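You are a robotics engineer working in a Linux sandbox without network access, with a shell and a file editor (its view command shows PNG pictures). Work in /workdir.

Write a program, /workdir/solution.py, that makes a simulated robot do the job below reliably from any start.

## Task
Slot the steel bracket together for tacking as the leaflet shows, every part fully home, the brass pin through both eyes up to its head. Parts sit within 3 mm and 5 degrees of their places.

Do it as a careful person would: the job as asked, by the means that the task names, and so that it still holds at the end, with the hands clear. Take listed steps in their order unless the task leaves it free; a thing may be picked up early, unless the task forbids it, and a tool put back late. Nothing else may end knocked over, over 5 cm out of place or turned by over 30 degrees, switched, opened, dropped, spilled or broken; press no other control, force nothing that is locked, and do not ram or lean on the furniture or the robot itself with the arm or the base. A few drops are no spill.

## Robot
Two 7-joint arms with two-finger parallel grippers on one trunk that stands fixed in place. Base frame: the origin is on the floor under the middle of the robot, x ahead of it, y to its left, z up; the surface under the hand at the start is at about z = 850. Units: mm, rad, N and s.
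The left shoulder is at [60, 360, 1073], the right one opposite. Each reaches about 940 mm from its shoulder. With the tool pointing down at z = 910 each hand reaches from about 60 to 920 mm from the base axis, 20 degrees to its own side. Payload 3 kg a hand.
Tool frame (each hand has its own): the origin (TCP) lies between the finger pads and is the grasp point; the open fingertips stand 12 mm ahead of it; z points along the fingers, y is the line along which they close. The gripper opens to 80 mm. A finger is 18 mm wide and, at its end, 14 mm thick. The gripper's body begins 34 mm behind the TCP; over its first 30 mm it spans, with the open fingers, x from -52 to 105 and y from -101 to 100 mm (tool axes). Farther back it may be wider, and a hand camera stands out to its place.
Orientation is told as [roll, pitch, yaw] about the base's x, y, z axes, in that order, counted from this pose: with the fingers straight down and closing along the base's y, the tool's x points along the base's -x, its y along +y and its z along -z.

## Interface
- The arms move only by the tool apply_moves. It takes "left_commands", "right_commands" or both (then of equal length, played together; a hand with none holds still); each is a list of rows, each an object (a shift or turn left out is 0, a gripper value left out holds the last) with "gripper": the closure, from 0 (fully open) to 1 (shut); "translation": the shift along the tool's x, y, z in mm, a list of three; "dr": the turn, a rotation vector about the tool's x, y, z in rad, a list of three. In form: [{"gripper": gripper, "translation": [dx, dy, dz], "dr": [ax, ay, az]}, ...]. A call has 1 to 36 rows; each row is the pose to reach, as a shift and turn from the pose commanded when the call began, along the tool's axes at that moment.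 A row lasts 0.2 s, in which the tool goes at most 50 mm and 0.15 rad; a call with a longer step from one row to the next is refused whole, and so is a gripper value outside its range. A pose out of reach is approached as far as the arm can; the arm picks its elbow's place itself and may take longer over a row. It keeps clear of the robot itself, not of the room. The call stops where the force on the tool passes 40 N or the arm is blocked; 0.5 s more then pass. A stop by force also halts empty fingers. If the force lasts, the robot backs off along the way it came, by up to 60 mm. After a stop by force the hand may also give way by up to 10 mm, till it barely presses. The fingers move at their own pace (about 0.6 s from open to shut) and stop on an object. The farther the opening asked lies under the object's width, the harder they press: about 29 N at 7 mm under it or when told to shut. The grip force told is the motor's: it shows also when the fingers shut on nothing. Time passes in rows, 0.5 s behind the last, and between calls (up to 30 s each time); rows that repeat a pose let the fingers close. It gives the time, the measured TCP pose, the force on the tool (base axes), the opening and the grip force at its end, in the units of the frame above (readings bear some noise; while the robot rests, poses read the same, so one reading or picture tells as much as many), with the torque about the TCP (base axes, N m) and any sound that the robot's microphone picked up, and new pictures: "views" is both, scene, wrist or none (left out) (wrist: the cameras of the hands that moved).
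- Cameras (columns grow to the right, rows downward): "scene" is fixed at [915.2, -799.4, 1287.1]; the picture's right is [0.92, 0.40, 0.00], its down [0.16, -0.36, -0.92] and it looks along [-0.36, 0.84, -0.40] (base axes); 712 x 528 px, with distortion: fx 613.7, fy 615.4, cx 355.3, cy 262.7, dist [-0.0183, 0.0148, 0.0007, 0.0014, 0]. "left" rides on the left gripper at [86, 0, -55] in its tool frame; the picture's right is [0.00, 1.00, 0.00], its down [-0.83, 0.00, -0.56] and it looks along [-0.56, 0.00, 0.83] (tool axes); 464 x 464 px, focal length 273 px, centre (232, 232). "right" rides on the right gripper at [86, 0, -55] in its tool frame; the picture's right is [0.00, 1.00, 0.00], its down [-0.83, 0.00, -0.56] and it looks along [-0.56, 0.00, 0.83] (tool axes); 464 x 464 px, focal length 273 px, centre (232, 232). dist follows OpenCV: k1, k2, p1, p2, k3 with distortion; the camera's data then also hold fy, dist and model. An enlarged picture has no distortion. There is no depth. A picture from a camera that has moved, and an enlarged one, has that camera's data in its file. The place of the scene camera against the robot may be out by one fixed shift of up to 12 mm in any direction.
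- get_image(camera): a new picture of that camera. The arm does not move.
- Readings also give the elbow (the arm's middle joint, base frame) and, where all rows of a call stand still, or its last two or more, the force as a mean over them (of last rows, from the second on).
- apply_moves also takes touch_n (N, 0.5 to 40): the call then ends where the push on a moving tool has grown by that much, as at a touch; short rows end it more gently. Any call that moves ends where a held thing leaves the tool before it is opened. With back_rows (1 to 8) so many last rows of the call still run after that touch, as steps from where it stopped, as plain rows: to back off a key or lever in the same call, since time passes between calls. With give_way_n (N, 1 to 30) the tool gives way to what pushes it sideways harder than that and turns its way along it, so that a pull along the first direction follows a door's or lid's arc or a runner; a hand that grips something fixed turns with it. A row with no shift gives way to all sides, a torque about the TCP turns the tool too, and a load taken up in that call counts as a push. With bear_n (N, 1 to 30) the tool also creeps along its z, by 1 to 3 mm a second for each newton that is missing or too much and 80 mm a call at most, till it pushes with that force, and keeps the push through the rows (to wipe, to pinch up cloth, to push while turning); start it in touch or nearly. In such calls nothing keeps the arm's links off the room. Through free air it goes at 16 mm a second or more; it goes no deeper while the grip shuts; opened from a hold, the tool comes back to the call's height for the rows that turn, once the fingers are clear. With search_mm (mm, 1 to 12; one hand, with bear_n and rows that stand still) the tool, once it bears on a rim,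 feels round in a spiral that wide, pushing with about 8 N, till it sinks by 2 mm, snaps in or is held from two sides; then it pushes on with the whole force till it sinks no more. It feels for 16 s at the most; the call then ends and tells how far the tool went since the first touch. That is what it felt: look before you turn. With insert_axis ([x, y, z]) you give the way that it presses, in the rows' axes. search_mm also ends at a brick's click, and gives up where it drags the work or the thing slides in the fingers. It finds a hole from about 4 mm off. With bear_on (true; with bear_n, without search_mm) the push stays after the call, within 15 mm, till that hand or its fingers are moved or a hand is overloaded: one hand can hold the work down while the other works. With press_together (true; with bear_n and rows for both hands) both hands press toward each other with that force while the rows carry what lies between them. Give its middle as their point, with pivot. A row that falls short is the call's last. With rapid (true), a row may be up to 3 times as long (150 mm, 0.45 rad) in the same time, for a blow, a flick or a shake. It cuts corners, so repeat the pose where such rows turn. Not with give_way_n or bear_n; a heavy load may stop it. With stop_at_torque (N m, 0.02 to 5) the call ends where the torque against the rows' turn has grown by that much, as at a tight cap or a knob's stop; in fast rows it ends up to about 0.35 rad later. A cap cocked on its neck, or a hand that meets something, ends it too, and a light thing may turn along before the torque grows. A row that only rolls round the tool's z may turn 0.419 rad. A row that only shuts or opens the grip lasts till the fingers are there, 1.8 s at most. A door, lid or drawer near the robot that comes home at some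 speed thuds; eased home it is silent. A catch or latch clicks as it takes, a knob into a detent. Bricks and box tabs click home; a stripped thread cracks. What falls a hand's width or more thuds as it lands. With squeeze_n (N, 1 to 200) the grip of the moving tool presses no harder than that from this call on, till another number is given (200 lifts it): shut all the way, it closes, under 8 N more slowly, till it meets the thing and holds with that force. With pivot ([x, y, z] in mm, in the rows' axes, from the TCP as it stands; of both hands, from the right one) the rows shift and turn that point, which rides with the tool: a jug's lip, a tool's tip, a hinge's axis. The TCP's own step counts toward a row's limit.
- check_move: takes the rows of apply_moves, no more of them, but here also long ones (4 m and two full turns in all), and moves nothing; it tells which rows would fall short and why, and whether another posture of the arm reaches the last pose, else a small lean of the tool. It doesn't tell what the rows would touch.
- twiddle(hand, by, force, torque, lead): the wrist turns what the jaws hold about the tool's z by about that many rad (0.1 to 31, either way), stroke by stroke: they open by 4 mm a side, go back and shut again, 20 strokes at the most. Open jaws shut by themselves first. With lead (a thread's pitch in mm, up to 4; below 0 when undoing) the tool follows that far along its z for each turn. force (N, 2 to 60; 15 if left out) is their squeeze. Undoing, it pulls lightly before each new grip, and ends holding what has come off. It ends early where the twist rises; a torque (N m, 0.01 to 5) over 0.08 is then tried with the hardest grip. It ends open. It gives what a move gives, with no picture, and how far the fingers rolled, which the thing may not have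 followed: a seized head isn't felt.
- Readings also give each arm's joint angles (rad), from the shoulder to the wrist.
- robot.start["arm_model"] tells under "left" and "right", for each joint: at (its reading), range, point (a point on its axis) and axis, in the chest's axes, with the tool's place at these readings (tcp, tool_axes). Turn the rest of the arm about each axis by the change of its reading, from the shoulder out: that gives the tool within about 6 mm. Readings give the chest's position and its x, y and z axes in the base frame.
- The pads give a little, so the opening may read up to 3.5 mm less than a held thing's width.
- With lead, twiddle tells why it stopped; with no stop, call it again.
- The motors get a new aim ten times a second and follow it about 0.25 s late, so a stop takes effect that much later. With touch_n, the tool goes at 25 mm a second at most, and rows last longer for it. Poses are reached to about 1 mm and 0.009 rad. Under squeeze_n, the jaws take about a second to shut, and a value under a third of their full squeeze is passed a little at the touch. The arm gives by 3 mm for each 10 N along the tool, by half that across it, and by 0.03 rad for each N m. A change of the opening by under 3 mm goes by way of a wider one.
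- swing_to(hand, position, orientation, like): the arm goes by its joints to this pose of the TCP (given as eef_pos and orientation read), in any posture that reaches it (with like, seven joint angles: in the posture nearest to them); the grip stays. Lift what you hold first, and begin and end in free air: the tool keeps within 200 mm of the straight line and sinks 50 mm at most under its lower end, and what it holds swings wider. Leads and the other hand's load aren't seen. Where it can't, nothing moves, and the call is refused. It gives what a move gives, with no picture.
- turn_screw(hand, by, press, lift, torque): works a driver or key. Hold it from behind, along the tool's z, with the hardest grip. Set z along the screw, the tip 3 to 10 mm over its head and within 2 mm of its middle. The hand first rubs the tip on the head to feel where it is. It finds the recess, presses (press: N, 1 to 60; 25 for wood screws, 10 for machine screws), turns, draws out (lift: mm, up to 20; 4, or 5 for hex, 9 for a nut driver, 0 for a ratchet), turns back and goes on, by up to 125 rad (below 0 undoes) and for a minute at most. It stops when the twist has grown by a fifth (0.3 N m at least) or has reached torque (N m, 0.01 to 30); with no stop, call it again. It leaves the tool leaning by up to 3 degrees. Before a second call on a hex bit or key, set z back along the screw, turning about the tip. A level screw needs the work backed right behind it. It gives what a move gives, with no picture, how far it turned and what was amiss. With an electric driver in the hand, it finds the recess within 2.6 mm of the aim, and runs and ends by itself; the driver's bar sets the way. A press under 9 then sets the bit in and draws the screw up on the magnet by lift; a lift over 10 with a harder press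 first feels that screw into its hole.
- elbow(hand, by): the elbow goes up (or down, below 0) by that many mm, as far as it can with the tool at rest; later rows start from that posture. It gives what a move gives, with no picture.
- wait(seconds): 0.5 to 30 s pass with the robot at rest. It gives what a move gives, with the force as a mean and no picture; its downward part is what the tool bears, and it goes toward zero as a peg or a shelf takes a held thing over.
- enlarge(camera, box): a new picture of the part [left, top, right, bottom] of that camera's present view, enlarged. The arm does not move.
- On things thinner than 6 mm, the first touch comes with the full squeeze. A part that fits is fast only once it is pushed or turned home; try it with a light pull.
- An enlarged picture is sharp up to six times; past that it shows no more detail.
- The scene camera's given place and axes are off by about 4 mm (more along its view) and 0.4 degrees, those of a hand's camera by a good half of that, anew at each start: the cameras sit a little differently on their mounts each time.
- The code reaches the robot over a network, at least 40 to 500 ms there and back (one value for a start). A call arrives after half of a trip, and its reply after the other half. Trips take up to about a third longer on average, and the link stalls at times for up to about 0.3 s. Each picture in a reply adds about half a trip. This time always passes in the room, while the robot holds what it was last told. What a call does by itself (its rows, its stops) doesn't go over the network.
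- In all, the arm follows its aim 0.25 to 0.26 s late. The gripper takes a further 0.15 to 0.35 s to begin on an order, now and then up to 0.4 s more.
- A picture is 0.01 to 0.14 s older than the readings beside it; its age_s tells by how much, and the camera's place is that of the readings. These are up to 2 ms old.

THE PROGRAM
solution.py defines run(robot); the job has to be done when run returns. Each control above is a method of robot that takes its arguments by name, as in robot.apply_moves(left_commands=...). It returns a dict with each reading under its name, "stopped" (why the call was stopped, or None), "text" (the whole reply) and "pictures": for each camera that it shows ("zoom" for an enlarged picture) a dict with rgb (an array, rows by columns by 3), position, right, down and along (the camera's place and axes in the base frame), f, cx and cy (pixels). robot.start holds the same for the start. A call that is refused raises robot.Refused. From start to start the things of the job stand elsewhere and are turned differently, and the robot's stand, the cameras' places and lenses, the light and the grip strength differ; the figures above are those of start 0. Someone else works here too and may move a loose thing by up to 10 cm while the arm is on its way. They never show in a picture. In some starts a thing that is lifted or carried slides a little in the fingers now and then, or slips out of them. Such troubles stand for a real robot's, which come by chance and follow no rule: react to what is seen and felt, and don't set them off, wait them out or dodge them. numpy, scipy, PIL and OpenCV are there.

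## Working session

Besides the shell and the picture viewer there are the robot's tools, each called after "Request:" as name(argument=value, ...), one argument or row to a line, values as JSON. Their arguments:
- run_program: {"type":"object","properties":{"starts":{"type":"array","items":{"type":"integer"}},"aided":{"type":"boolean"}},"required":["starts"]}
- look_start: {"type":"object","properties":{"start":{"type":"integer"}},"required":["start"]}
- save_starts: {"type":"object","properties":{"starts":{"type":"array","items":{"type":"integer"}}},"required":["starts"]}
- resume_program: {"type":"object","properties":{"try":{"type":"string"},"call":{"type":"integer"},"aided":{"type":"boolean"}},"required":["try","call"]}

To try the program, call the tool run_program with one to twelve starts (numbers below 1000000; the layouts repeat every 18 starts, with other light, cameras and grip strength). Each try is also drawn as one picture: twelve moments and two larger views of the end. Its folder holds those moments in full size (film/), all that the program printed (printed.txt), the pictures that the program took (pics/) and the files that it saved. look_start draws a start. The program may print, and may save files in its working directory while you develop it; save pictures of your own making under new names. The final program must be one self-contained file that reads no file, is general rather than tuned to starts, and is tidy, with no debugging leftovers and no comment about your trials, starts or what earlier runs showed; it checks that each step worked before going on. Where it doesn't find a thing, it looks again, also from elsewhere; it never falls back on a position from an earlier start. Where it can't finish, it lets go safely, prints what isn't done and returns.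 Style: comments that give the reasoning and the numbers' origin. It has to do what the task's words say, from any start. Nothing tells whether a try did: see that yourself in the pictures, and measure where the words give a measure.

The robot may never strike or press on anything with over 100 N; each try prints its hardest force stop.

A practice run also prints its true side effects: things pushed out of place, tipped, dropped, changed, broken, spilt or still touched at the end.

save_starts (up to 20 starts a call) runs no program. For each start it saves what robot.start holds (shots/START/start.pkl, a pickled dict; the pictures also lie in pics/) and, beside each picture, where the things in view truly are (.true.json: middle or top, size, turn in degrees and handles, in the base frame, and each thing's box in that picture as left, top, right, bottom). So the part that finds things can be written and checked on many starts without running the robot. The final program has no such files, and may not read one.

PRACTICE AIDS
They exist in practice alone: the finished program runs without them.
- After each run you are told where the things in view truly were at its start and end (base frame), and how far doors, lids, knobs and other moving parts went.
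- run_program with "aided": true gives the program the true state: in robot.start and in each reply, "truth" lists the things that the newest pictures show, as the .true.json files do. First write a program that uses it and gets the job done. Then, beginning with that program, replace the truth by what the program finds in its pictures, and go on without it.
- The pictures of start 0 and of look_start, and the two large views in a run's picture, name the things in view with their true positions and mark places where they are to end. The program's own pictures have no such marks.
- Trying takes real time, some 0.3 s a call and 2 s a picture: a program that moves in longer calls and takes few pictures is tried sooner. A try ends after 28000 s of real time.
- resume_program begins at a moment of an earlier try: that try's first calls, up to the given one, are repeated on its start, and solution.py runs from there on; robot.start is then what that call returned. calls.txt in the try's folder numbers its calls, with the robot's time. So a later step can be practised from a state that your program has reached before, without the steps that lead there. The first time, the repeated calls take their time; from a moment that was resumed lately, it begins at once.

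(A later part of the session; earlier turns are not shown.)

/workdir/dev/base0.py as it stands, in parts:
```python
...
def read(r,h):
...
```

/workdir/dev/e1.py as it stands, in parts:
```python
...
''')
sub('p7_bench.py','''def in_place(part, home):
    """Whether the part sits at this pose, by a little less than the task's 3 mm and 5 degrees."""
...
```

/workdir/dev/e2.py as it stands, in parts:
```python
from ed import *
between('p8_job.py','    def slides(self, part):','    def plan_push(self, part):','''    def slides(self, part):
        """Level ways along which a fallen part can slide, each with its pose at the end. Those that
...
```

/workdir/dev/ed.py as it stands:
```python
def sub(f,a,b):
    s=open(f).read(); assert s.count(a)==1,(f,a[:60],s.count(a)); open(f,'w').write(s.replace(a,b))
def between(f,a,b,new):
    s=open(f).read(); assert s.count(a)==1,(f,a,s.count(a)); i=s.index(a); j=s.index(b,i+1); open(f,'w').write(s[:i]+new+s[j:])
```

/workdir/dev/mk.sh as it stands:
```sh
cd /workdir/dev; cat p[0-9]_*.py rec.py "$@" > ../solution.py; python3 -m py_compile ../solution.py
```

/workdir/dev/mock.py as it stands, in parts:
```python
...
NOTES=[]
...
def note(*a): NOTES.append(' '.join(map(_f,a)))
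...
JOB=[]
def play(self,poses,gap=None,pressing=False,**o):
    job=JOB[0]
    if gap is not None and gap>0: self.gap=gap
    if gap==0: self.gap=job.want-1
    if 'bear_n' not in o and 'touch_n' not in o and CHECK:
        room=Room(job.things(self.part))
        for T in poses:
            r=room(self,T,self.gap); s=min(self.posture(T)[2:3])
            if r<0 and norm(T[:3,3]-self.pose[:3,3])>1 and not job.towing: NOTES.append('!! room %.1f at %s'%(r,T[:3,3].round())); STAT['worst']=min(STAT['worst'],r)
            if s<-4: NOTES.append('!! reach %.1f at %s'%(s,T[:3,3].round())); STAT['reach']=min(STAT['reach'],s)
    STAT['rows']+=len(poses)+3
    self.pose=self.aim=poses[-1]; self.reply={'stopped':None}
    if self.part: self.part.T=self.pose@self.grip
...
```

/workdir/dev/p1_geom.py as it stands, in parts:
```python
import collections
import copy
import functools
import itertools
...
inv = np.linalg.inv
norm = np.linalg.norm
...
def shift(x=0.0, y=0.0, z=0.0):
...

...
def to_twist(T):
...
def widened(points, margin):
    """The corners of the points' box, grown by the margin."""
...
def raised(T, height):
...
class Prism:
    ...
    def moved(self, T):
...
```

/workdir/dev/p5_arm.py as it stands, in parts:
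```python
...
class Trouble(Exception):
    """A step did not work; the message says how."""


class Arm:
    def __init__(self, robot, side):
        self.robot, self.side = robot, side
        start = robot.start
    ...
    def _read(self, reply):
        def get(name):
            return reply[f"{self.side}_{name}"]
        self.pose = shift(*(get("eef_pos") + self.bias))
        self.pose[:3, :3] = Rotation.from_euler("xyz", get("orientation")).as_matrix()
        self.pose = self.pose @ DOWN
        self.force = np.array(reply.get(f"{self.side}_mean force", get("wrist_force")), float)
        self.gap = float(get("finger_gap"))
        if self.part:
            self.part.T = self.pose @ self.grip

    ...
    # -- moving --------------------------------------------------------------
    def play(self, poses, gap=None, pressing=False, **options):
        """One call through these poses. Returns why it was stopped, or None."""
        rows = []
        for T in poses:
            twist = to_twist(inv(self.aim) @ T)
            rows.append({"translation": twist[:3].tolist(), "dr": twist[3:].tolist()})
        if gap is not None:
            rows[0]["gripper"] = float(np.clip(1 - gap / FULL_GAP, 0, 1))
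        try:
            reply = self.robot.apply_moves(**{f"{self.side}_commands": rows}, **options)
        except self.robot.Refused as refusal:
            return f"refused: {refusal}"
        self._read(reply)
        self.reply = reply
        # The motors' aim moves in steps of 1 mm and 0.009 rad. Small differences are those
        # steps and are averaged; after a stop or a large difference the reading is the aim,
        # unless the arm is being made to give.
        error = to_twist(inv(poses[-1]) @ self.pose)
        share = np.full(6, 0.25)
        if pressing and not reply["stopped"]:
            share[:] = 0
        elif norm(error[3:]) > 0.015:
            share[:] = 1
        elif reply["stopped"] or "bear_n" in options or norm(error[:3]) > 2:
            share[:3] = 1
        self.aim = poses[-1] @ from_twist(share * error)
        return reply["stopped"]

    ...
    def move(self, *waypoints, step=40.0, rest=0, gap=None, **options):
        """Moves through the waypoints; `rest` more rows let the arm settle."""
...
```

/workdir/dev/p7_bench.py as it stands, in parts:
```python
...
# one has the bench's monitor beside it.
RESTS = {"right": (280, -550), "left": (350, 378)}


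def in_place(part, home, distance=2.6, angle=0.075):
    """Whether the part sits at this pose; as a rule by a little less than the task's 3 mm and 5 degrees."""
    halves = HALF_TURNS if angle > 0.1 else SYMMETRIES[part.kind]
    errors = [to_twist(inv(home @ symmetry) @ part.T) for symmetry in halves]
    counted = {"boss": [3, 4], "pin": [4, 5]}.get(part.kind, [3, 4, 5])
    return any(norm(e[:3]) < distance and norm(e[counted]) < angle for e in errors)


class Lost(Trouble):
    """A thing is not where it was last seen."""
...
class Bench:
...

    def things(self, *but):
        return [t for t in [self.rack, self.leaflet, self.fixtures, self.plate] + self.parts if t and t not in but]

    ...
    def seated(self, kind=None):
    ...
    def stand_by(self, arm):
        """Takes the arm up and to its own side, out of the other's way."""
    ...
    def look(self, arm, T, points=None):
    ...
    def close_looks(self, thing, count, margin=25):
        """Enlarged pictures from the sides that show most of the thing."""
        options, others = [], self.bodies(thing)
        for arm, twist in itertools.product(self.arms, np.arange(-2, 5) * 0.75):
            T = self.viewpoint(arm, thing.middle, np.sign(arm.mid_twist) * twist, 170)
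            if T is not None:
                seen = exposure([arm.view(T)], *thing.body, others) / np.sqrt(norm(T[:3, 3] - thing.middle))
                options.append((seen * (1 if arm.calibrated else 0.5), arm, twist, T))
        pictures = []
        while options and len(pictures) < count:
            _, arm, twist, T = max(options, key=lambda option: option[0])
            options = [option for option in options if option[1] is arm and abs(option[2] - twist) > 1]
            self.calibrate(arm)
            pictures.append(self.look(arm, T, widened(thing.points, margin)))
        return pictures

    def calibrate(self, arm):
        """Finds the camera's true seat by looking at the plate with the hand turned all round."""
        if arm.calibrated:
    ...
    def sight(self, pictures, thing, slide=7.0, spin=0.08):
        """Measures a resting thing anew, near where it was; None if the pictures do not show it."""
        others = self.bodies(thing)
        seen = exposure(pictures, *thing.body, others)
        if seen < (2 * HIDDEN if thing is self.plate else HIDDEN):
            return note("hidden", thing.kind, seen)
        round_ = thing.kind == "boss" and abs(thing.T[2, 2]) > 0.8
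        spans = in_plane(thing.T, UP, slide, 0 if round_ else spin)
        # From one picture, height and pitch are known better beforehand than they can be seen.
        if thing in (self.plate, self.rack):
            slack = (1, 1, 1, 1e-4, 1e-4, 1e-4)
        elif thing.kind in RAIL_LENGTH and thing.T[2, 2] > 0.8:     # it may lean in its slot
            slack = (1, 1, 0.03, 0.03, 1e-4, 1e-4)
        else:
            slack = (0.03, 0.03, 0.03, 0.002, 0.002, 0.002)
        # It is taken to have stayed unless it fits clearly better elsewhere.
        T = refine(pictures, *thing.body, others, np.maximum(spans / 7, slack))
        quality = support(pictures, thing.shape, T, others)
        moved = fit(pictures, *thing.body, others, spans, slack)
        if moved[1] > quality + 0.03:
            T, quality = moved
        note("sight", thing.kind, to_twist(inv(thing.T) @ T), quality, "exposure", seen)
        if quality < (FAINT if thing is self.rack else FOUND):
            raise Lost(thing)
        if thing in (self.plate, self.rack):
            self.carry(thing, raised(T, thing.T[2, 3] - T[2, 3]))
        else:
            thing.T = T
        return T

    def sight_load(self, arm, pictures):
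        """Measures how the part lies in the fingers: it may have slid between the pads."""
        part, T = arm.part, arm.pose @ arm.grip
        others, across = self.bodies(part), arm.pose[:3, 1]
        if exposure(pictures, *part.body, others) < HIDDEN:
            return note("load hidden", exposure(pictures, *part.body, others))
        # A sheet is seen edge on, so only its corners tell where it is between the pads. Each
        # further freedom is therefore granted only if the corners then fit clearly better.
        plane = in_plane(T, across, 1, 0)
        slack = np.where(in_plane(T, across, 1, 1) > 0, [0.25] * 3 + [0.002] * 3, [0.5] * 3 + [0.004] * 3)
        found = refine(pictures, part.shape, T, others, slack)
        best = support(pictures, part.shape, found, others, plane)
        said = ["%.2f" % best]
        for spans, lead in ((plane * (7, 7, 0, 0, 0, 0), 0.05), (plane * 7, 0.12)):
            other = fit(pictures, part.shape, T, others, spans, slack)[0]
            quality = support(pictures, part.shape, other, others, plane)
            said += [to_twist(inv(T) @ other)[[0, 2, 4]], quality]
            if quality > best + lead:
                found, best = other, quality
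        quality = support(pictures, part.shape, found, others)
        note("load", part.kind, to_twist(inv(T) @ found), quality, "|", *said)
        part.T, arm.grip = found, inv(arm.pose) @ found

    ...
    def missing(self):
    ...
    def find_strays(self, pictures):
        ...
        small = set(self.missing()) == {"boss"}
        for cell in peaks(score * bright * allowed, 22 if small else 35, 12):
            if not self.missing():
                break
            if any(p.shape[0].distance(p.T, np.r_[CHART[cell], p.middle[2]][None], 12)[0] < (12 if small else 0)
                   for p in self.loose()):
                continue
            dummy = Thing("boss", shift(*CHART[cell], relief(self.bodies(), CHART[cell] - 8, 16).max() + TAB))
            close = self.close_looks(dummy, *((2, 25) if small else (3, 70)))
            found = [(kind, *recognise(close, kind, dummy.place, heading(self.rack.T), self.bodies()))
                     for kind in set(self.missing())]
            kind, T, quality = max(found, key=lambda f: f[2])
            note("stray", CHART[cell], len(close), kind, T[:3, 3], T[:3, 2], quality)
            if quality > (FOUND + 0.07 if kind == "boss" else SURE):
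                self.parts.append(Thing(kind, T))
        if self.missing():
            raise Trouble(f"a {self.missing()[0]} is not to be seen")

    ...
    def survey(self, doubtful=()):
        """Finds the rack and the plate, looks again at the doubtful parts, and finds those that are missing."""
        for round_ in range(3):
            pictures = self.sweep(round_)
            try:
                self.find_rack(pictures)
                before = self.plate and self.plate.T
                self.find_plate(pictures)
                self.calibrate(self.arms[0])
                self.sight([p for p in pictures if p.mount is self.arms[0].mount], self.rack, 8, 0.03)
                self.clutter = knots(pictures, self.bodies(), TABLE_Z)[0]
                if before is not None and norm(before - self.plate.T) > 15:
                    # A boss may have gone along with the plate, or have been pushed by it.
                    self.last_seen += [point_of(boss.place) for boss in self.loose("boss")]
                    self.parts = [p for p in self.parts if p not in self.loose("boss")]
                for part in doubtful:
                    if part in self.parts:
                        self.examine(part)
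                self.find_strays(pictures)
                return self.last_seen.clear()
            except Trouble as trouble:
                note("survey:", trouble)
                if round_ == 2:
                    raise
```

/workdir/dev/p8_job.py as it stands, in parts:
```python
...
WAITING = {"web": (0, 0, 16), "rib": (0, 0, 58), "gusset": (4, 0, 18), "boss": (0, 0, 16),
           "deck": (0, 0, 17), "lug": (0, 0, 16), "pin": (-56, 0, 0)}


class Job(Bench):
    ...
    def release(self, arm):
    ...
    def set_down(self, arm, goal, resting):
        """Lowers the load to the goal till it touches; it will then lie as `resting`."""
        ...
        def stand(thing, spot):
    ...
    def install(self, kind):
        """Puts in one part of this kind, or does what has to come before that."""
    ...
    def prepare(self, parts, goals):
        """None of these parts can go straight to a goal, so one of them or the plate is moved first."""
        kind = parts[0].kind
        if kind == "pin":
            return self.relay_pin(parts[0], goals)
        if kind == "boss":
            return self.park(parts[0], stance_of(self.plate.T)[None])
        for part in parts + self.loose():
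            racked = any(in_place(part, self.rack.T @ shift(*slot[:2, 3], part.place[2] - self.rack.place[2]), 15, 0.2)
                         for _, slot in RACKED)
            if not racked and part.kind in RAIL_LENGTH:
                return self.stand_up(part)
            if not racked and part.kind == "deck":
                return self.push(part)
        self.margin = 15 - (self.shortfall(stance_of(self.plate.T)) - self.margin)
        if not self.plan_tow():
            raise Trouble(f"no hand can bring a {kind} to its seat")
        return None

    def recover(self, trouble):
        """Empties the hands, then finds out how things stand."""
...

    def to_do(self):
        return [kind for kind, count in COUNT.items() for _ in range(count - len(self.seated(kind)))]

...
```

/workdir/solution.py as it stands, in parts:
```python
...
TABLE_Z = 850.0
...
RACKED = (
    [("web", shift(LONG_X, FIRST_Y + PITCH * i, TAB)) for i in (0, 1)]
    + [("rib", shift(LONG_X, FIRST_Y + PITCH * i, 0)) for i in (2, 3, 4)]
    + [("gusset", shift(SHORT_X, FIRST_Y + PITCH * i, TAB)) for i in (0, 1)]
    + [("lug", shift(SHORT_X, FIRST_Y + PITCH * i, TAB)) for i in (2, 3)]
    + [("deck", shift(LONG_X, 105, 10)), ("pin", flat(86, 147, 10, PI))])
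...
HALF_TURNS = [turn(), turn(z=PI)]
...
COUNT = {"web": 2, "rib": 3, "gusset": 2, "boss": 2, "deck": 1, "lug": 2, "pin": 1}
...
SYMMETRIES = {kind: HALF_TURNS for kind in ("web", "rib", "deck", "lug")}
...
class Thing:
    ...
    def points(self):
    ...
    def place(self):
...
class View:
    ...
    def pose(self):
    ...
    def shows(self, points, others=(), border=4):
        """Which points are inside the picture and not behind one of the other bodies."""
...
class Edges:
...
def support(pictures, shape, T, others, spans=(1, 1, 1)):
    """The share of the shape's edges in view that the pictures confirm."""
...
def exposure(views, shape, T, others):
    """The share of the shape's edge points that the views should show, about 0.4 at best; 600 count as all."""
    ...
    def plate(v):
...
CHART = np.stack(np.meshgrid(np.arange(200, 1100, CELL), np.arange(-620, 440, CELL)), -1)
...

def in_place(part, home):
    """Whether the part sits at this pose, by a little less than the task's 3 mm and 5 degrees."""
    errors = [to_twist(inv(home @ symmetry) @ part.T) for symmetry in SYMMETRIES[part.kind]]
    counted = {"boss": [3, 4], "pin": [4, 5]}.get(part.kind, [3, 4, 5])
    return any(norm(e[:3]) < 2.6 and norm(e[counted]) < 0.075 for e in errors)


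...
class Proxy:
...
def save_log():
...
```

```bash
cd /workdir/dev; cat > e3.py <<'E'
from ed import *
sub('p7_bench.py','''def in_place(part, home, distance=2.6, angle=0.075):
    """Whether the part sits at this pose; as a rule by a little less than the task's 3 mm and 5 degrees."""
    halves = HALF_TURNS if angle > 0.1 else SYMMETRIES[part.kind]
    errors = [to_twist(inv(home @ symmetry) @ part.T) for symmetry in halves]
    counted = {"boss": [3, 4], "pin": [4, 5]}.get(part.kind, [3, 4, 5])
    return any(norm(e[:3]) < distance and norm(e[counted]) < angle for e in errors)''',
'''def in_place(part, home):
    """Whether the part sits at this pose, by a little less than the task's 3 mm and 5 degrees."""
    errors = [to_twist(inv(home @ symmetry) @ part.T) for symmetry in SYMMETRIES[part.kind]]
    counted = {"boss": [3, 4], "pin": [4, 5]}.get(part.kind, [3, 4, 5])
    return any(norm(e[:3]) < 2.6 and norm(e[counted]) < 0.075 for e in errors)''')
sub('p8_job.py','''            racked = any(in_place(part, self.rack.T @ shift(*slot[:2, 3], part.place[2] - self.rack.place[2]), 15, 0.2)
                         for _, slot in RACKED)
''','''            racked = part.T[2, 2] > 0.97 and any(norm(part.place - (self.rack.T @ slot)[:3, 3]) < 12 for _, slot in RACKED)
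''')
sub('p5_arm.py','''    """A step did not work; the message says how."""
''','''    """A step did not work; the message says how."""


class Stuck(Exception):
    """There is no point in trying again."""
''')
sub('p5_arm.py','''        self.gap = float(get("finger_gap"))
''','''        self.gap, self.time = float(get("finger_gap")), reply["time_s"]
''')
sub('p5_arm.py','''        self.force = np.array(reply.get(f"{self.side}_mean force", get("wrist_force")), float)
''','''        self.force = np.array(reply.get(f"{self.side}_mean force", get("wrist_force")), float)  # DEV
''')
sub('p5_arm.py','''        self.reply = reply
''','''        self.reply = reply  # DEV
''')
sub('p5_arm.py','def play(self, poses, gap=None, pressing=False, **options):','def play(self, poses, gap=None, **options):')
sub('p5_arm.py','''after a stop or a large difference the reading is the aim,
        # unless the arm is being made to give.
''','''after a stop or a large difference the reading is the aim.
''')
sub('p5_arm.py','''        if pressing and not reply["stopped"]:
            share[:] = 0
        elif norm(error[3:]) > 0.015:''','''        if norm(error[3:]) > 0.015:''')
sub('p7_bench.py','''RESTS = {"right": (280, -550), "left": (350, 378)}
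''','''RESTS = {"right": (280, -550), "left": (350, 378)}
PATIENCE = 2700.0   # seconds; about three times what the moves and looks of the job add up to
''')
sub('p7_bench.py','''    def things(self, *but):''','''    def mind_time(self):
        if max(arm.time for arm in self.arms) > PATIENCE:
            raise Stuck("it is taking too long")

    def things(self, *but):''')
sub('p7_bench.py','''            pictures.append(self.look(arm, T, widened(thing.points, margin)))
        return pictures
''','''            pictures.append(self.look(arm, T, widened(thing.points, margin)))
        if not pictures:
            raise Trouble(f"no camera gets near the {thing.kind}")
        return pictures
''')
sub('p7_bench.py','''            close = self.close_looks(dummy, *((2, 25) if small else (3, 70)))
''','''            self.mind_time()
            try:
                close = self.close_looks(dummy, *((2, 25) if small else (3, 70)))
            except Trouble:     # what is out of the arms' reach is none of the kit
                note("stray out of reach", CHART[cell])
                continue
''')
sub('p7_bench.py','''                note("survey:", trouble)
                if round_ == 2:
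                    raise
''','''                note("survey:", trouble)
                reason = str(trouble)
        raise Stuck(reason)
''')
sub('p7_bench.py','''            return note("hidden", thing.kind, seen)''','''            note("hidden", thing.kind, seen)
            return None''')
sub('p7_bench.py','''            return note("load hidden", exposure(pictures, *part.body, others))''','''            note("load hidden", exposure(pictures, *part.body, others))
            return''')
sub('p7_bench.py','''        said = ["%.2f" % best]
''','')
sub('p7_bench.py','''            said += [to_twist(inv(T) @ other)[[0, 2, 4]], quality]
''','')
sub('p7_bench.py','''        quality = support(pictures, part.shape, found, others)
        note("load", part.kind, to_twist(inv(T) @ found), quality, "|", *said)
''','''        note("load", part.kind, to_twist(inv(T) @ found), best)
''')
s=open('p8_job.py').read(); i=s.index('    def to_do(self):')
open('p8_job.py','w').write(s[:i]+'''    def inspect(self):
        """A last look at the parts that nothing holds down; the others were seen as they were covered."""
        for part in self.seated("gusset") + self.seated("boss"):
            pictures = self.close_looks(part, 1, 40)
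            self.sight(pictures, self.plate)
            self.sight(pictures, part, 4, 0.03)
            note("inspected", part.kind, to_twist(inv(self.plate.T @ part.seat) @ part.T)[:3])
            if not in_place(part, self.plate.T @ part.seat):
                raise Lost(part)

    def to_do(self):
        return [kind for kind, count in COUNT.items() for _ in range(count - len(self.seated(kind)))]

    def assemble(self):
        """Works through the leaflet. After a setback it takes stock, and goes on from how things stand."""
        setbacks, trouble, inspected = collections.Counter(), None, False
        while trouble or self.to_do() or not inspected:
            self.mind_time()
            try:
                if trouble or self.missing():
                    self.recover(trouble)
                    trouble = None
                elif self.to_do():
                    self.install(self.to_do()[0])
                else:
                    inspected = True
                    self.inspect()
            except Trouble as new:
                note("SETBACK", new)
                trouble, step = new, len(self.to_do())
                setbacks[step] += 1
                if setbacks[step] > SETBACKS:
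                    raise Stuck(str(new))

    def retire(self, arm):
        """Puts a load down, where it came from or else right under the hand, and takes the arm away."""
        with contextlib.suppress(Trouble):
            if arm.part:
                self.set_down(arm, arm.part.origin, arm.part.origin)
        with contextlib.suppress(Trouble):
            if arm.part:
                arm.move(raised(arm.aim, TABLE_Z - arm.part.points[:, 2].min()), step=5, touch_n=4)
                self.release(arm)
            self.stand_by(arm)


def run(robot):
    job = Job(robot)
    try:
        job.assemble()
        print("The bracket is together, ready for tacking.")
    except Exception as reason:     # whatever went wrong, the hands have to let go safely
        print(f"Stopped: {reason}. Not done: {', '.join(job.to_do()) or 'the last check'}.")
    for arm in job.arms:
        job.retire(arm)
''')
sub('p8_job.py','''           "deck": (0, 0, 17), "lug": (0, 0, 16), "pin": (-56, 0, 0)}
''','''           "deck": (0, 0, 17), "lug": (0, 0, 16), "pin": (-56, 0, 0)}
SETBACKS = 7        # allowed for each part
''')
sub('p1_geom.py','import collections\nimport copy\n','''"""Slots the steel bracket together as its leaflet shows.

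The steps: two webs into the foot plate, three ribs across them, two gussets, two bosses, the
deck, two lugs, and the pin through the lugs' eyes.

Everything is found with the hand cameras, by fitting the edges of solid models to the pictures.
A part is measured where it lies, again in the fingers together with its seat, lowered till it
touches, and looked at once more after it is let go. If the plate is out of reach it is first slid
nearer, and bosses that are in the way are moved. When a part slips or something has been moved,
the table is surveyed anew; a sheet that has fallen over is stood up by passing it between the hands.
"""
import collections
import contextlib
import copy
''')
E
python3 e3.py; grep -n "pressing" p*.py | grep -v Pressing
cat > aid.py <<'E'
# ---- development only
import time as _time,traceback as _tb
_sweep=Job.sweep
def sweep(self,r):
    TAG[0]='survey'; p=_sweep(self,r); TAG[0]=''; return p
Job.sweep=sweep
T0=_time.time(); REAL=3000
_mind=Job.mind_time
def mind(self):
    if _time.time()-T0>REAL: raise Stuck('real time')
    _mind(self)
Job.mind_time=mind
_assemble=Job.assemble
def assemble(self):
    JOB[:]=[self]
    try: _assemble(self)
    except Exception: note('FAILED',_tb.format_exc()[-600:]); raise
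Job.assemble=assemble
_play=Arm.play
def play(self,poses,gap=None,**o):
    s=_play(self,poses,gap,**o)
    if s and 'touch_n' not in o and 'search_mm' not in o or s and 'as was asked' not in s and 'search_mm' not in o: note('STOP',self.side,self.pose[:3,3],s[:110])
    return s
Arm.play=play
_run=run
def run(robot):
    try: _run(Proxy(robot))
    finally:
        print([n[:60] for n in NOTES if ('SETBACK' in n and 'not where' not in n) or 'DROPPED' in n or 'survey:' in n or 'INJECT' in n][:7], 'setbacks', sum('SETBACK' in n for n in NOTES))
        save_log(); print('real',round(_time.time()-T0),'cpu',round(_time.process_time()))
E
cat > final.py <<'E'
# builds the final file: the parts without the development notes
import ast,glob,sys
src=''.join(open(f).read() for f in sorted(glob.glob('/workdir/dev/p[0-9]_*.py'))); lines=src.split('\n'); drop=set()
for n in ast.walk(ast.parse(src)):
    if isinstance(n,ast.Expr) and isinstance(n.value,ast.Call) and getattr(n.value.func,'id','')=='note': drop|=set(range(n.lineno-1,n.end_lineno))
out='\n'.join(l for i,l in enumerate(lines) if i not in drop and not l.endswith('# DEV')).rstrip()+'\n'
assert 'note(' not in out; compile(out,'s','exec'); open(sys.argv[1] if len(sys.argv)>1 else '/workdir/solution.py','w').write(out); print(out.count('\n'),'lines; longest',max(map(len,out.split('\n'))))
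E
python3 final.py /tmp/f.py; python3 -m pyflakes /tmp/f.py 2>&1 | head; grep -n "\.force\|\.reply" /tmp/f.py; cat all.sh; tail -12 mock.py
```

```text
2232 lines; longest 127
python3.13: No module named pyflakes
export OMP_NUM_THREADS=1 OPENBLAS_NUM_THREADS=1; cd /workdir/dev
(timeout 560 python3 mock.py "range(0,18,2)" > /tmp/m0.txt 2>&1 &  timeout 560 python3 mock.py "range(1,18,2)" > /tmp/m1.txt 2>&1; wait); sort -n /tmp/m0.txt /tmp/m1.txt | cut -c1-200 | head -40
    try:
        for kind,count in COUNT.items():
            while len(job.seated(kind))<count:
                job.install(kind)
                if sum(n.startswith('set down') for n in NOTES)>6: raise Trouble('loop')
    except Trouble as e: err=repr(e)
    if verbose: print('\n'.join(n for n in NOTES if n.split()[0] in('PLAN','park','hook','!!','relay')))
    c=lambda k:sum(n.startswith(k) for n in NOTES)
    costs=[float(n.split()[3]) for n in NOTES if n.startswith('PLAN')]
    return f"{len(job.seated())} tows {c('hook ')} parks {c('park')} left {sum(' left' in n for n in NOTES if n.startswith('PLAN'))} maxcost {max(costs or [0]):.0f} plate {job.plate.place[:2].round()} {STAT['rows']*.2:.0f}s room {STAT['worst']:.0f} reach {STAT['reach']:.0f} cpu {time.time()-t0:.0f} {err}"
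if __name__=='__main__':
    for n in eval(sys.argv[1]): print(n,dry(setup(n),len(sys.argv)>2),flush=True)
```

```bash
cd /workdir/dev; sed -i "s/def play(self,poses,gap=None,pressing=False,\*\*o):/def play(self,poses,gap=None,**o):/" mock.py; time sh all.sh
```

```text
0 13 tows 2 parks 2 left 5 maxcost 29 plate [ 471. -226.] 423s room 99 reach 0 cpu 86 
1 13 tows 3 parks 1 left 5 maxcost 30 plate [ 445. -250.] 405s room 99 reach 0 cpu 113 
2 13 tows 3 parks 2 left 2 maxcost 29 plate [ 480. -215.] 414s room 99 reach 0 cpu 68 
3 13 tows 0 parks 1 left 0 maxcost 30 plate [ 613. -326.] 314s room 99 reach 0 cpu 57 
4 13 tows 3 parks 0 left 4 maxcost 30 plate [ 516. -177.] 403s room 99 reach 0 cpu 71 
5 13 tows 3 parks 1 left 3 maxcost 29 plate [ 488. -214.] 401s room 99 reach 0 cpu 66 
6 13 tows 3 parks 2 left 5 maxcost 29 plate [ 453. -183.] 425s room 99 reach 0 cpu 72 
7 13 tows 3 parks 2 left 6 maxcost 30 plate [ 481. -228.] 400s room 99 reach 0 cpu 76 
8 13 tows 0 parks 1 left 0 maxcost 30 plate [ 607. -323.] 321s room 99 reach 0 cpu 45 
9 13 tows 2 parks 3 left 0 maxcost 30 plate [ 666. -259.] 399s room 99 reach 0 cpu 81 
10 13 tows 1 parks 2 left 0 maxcost 29 plate [ 704. -215.] 362s room 99 reach 0 cpu 100 
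11 13 tows 4 parks 2 left 5 maxcost 30 plate [ 511. -185.] 461s room 99 reach 0 cpu 75 
12 13 tows 1 parks 1 left 0 maxcost 30 plate [ 683. -308.] 327s room 99 reach 0 cpu 57 
real	9m20.057s
user	17m34.286s
sys	0m7.354s
```

```bash
cd /workdir/dev; sh mk.sh aid.py; tail -5 ../solution.py
```

```text
def run(robot):
    try: _run(Proxy(robot))
    finally:
        print([n[:60] for n in NOTES if ('SETBACK' in n and 'not where' not in n) or 'DROPPED' in n or 'survey:' in n or 'INJECT' in n][:7], 'setbacks', sum('SETBACK' in n for n in NOTES))
        save_log(); print('real',round(_time.time()-T0),'cpu',round(_time.process_time()))
```

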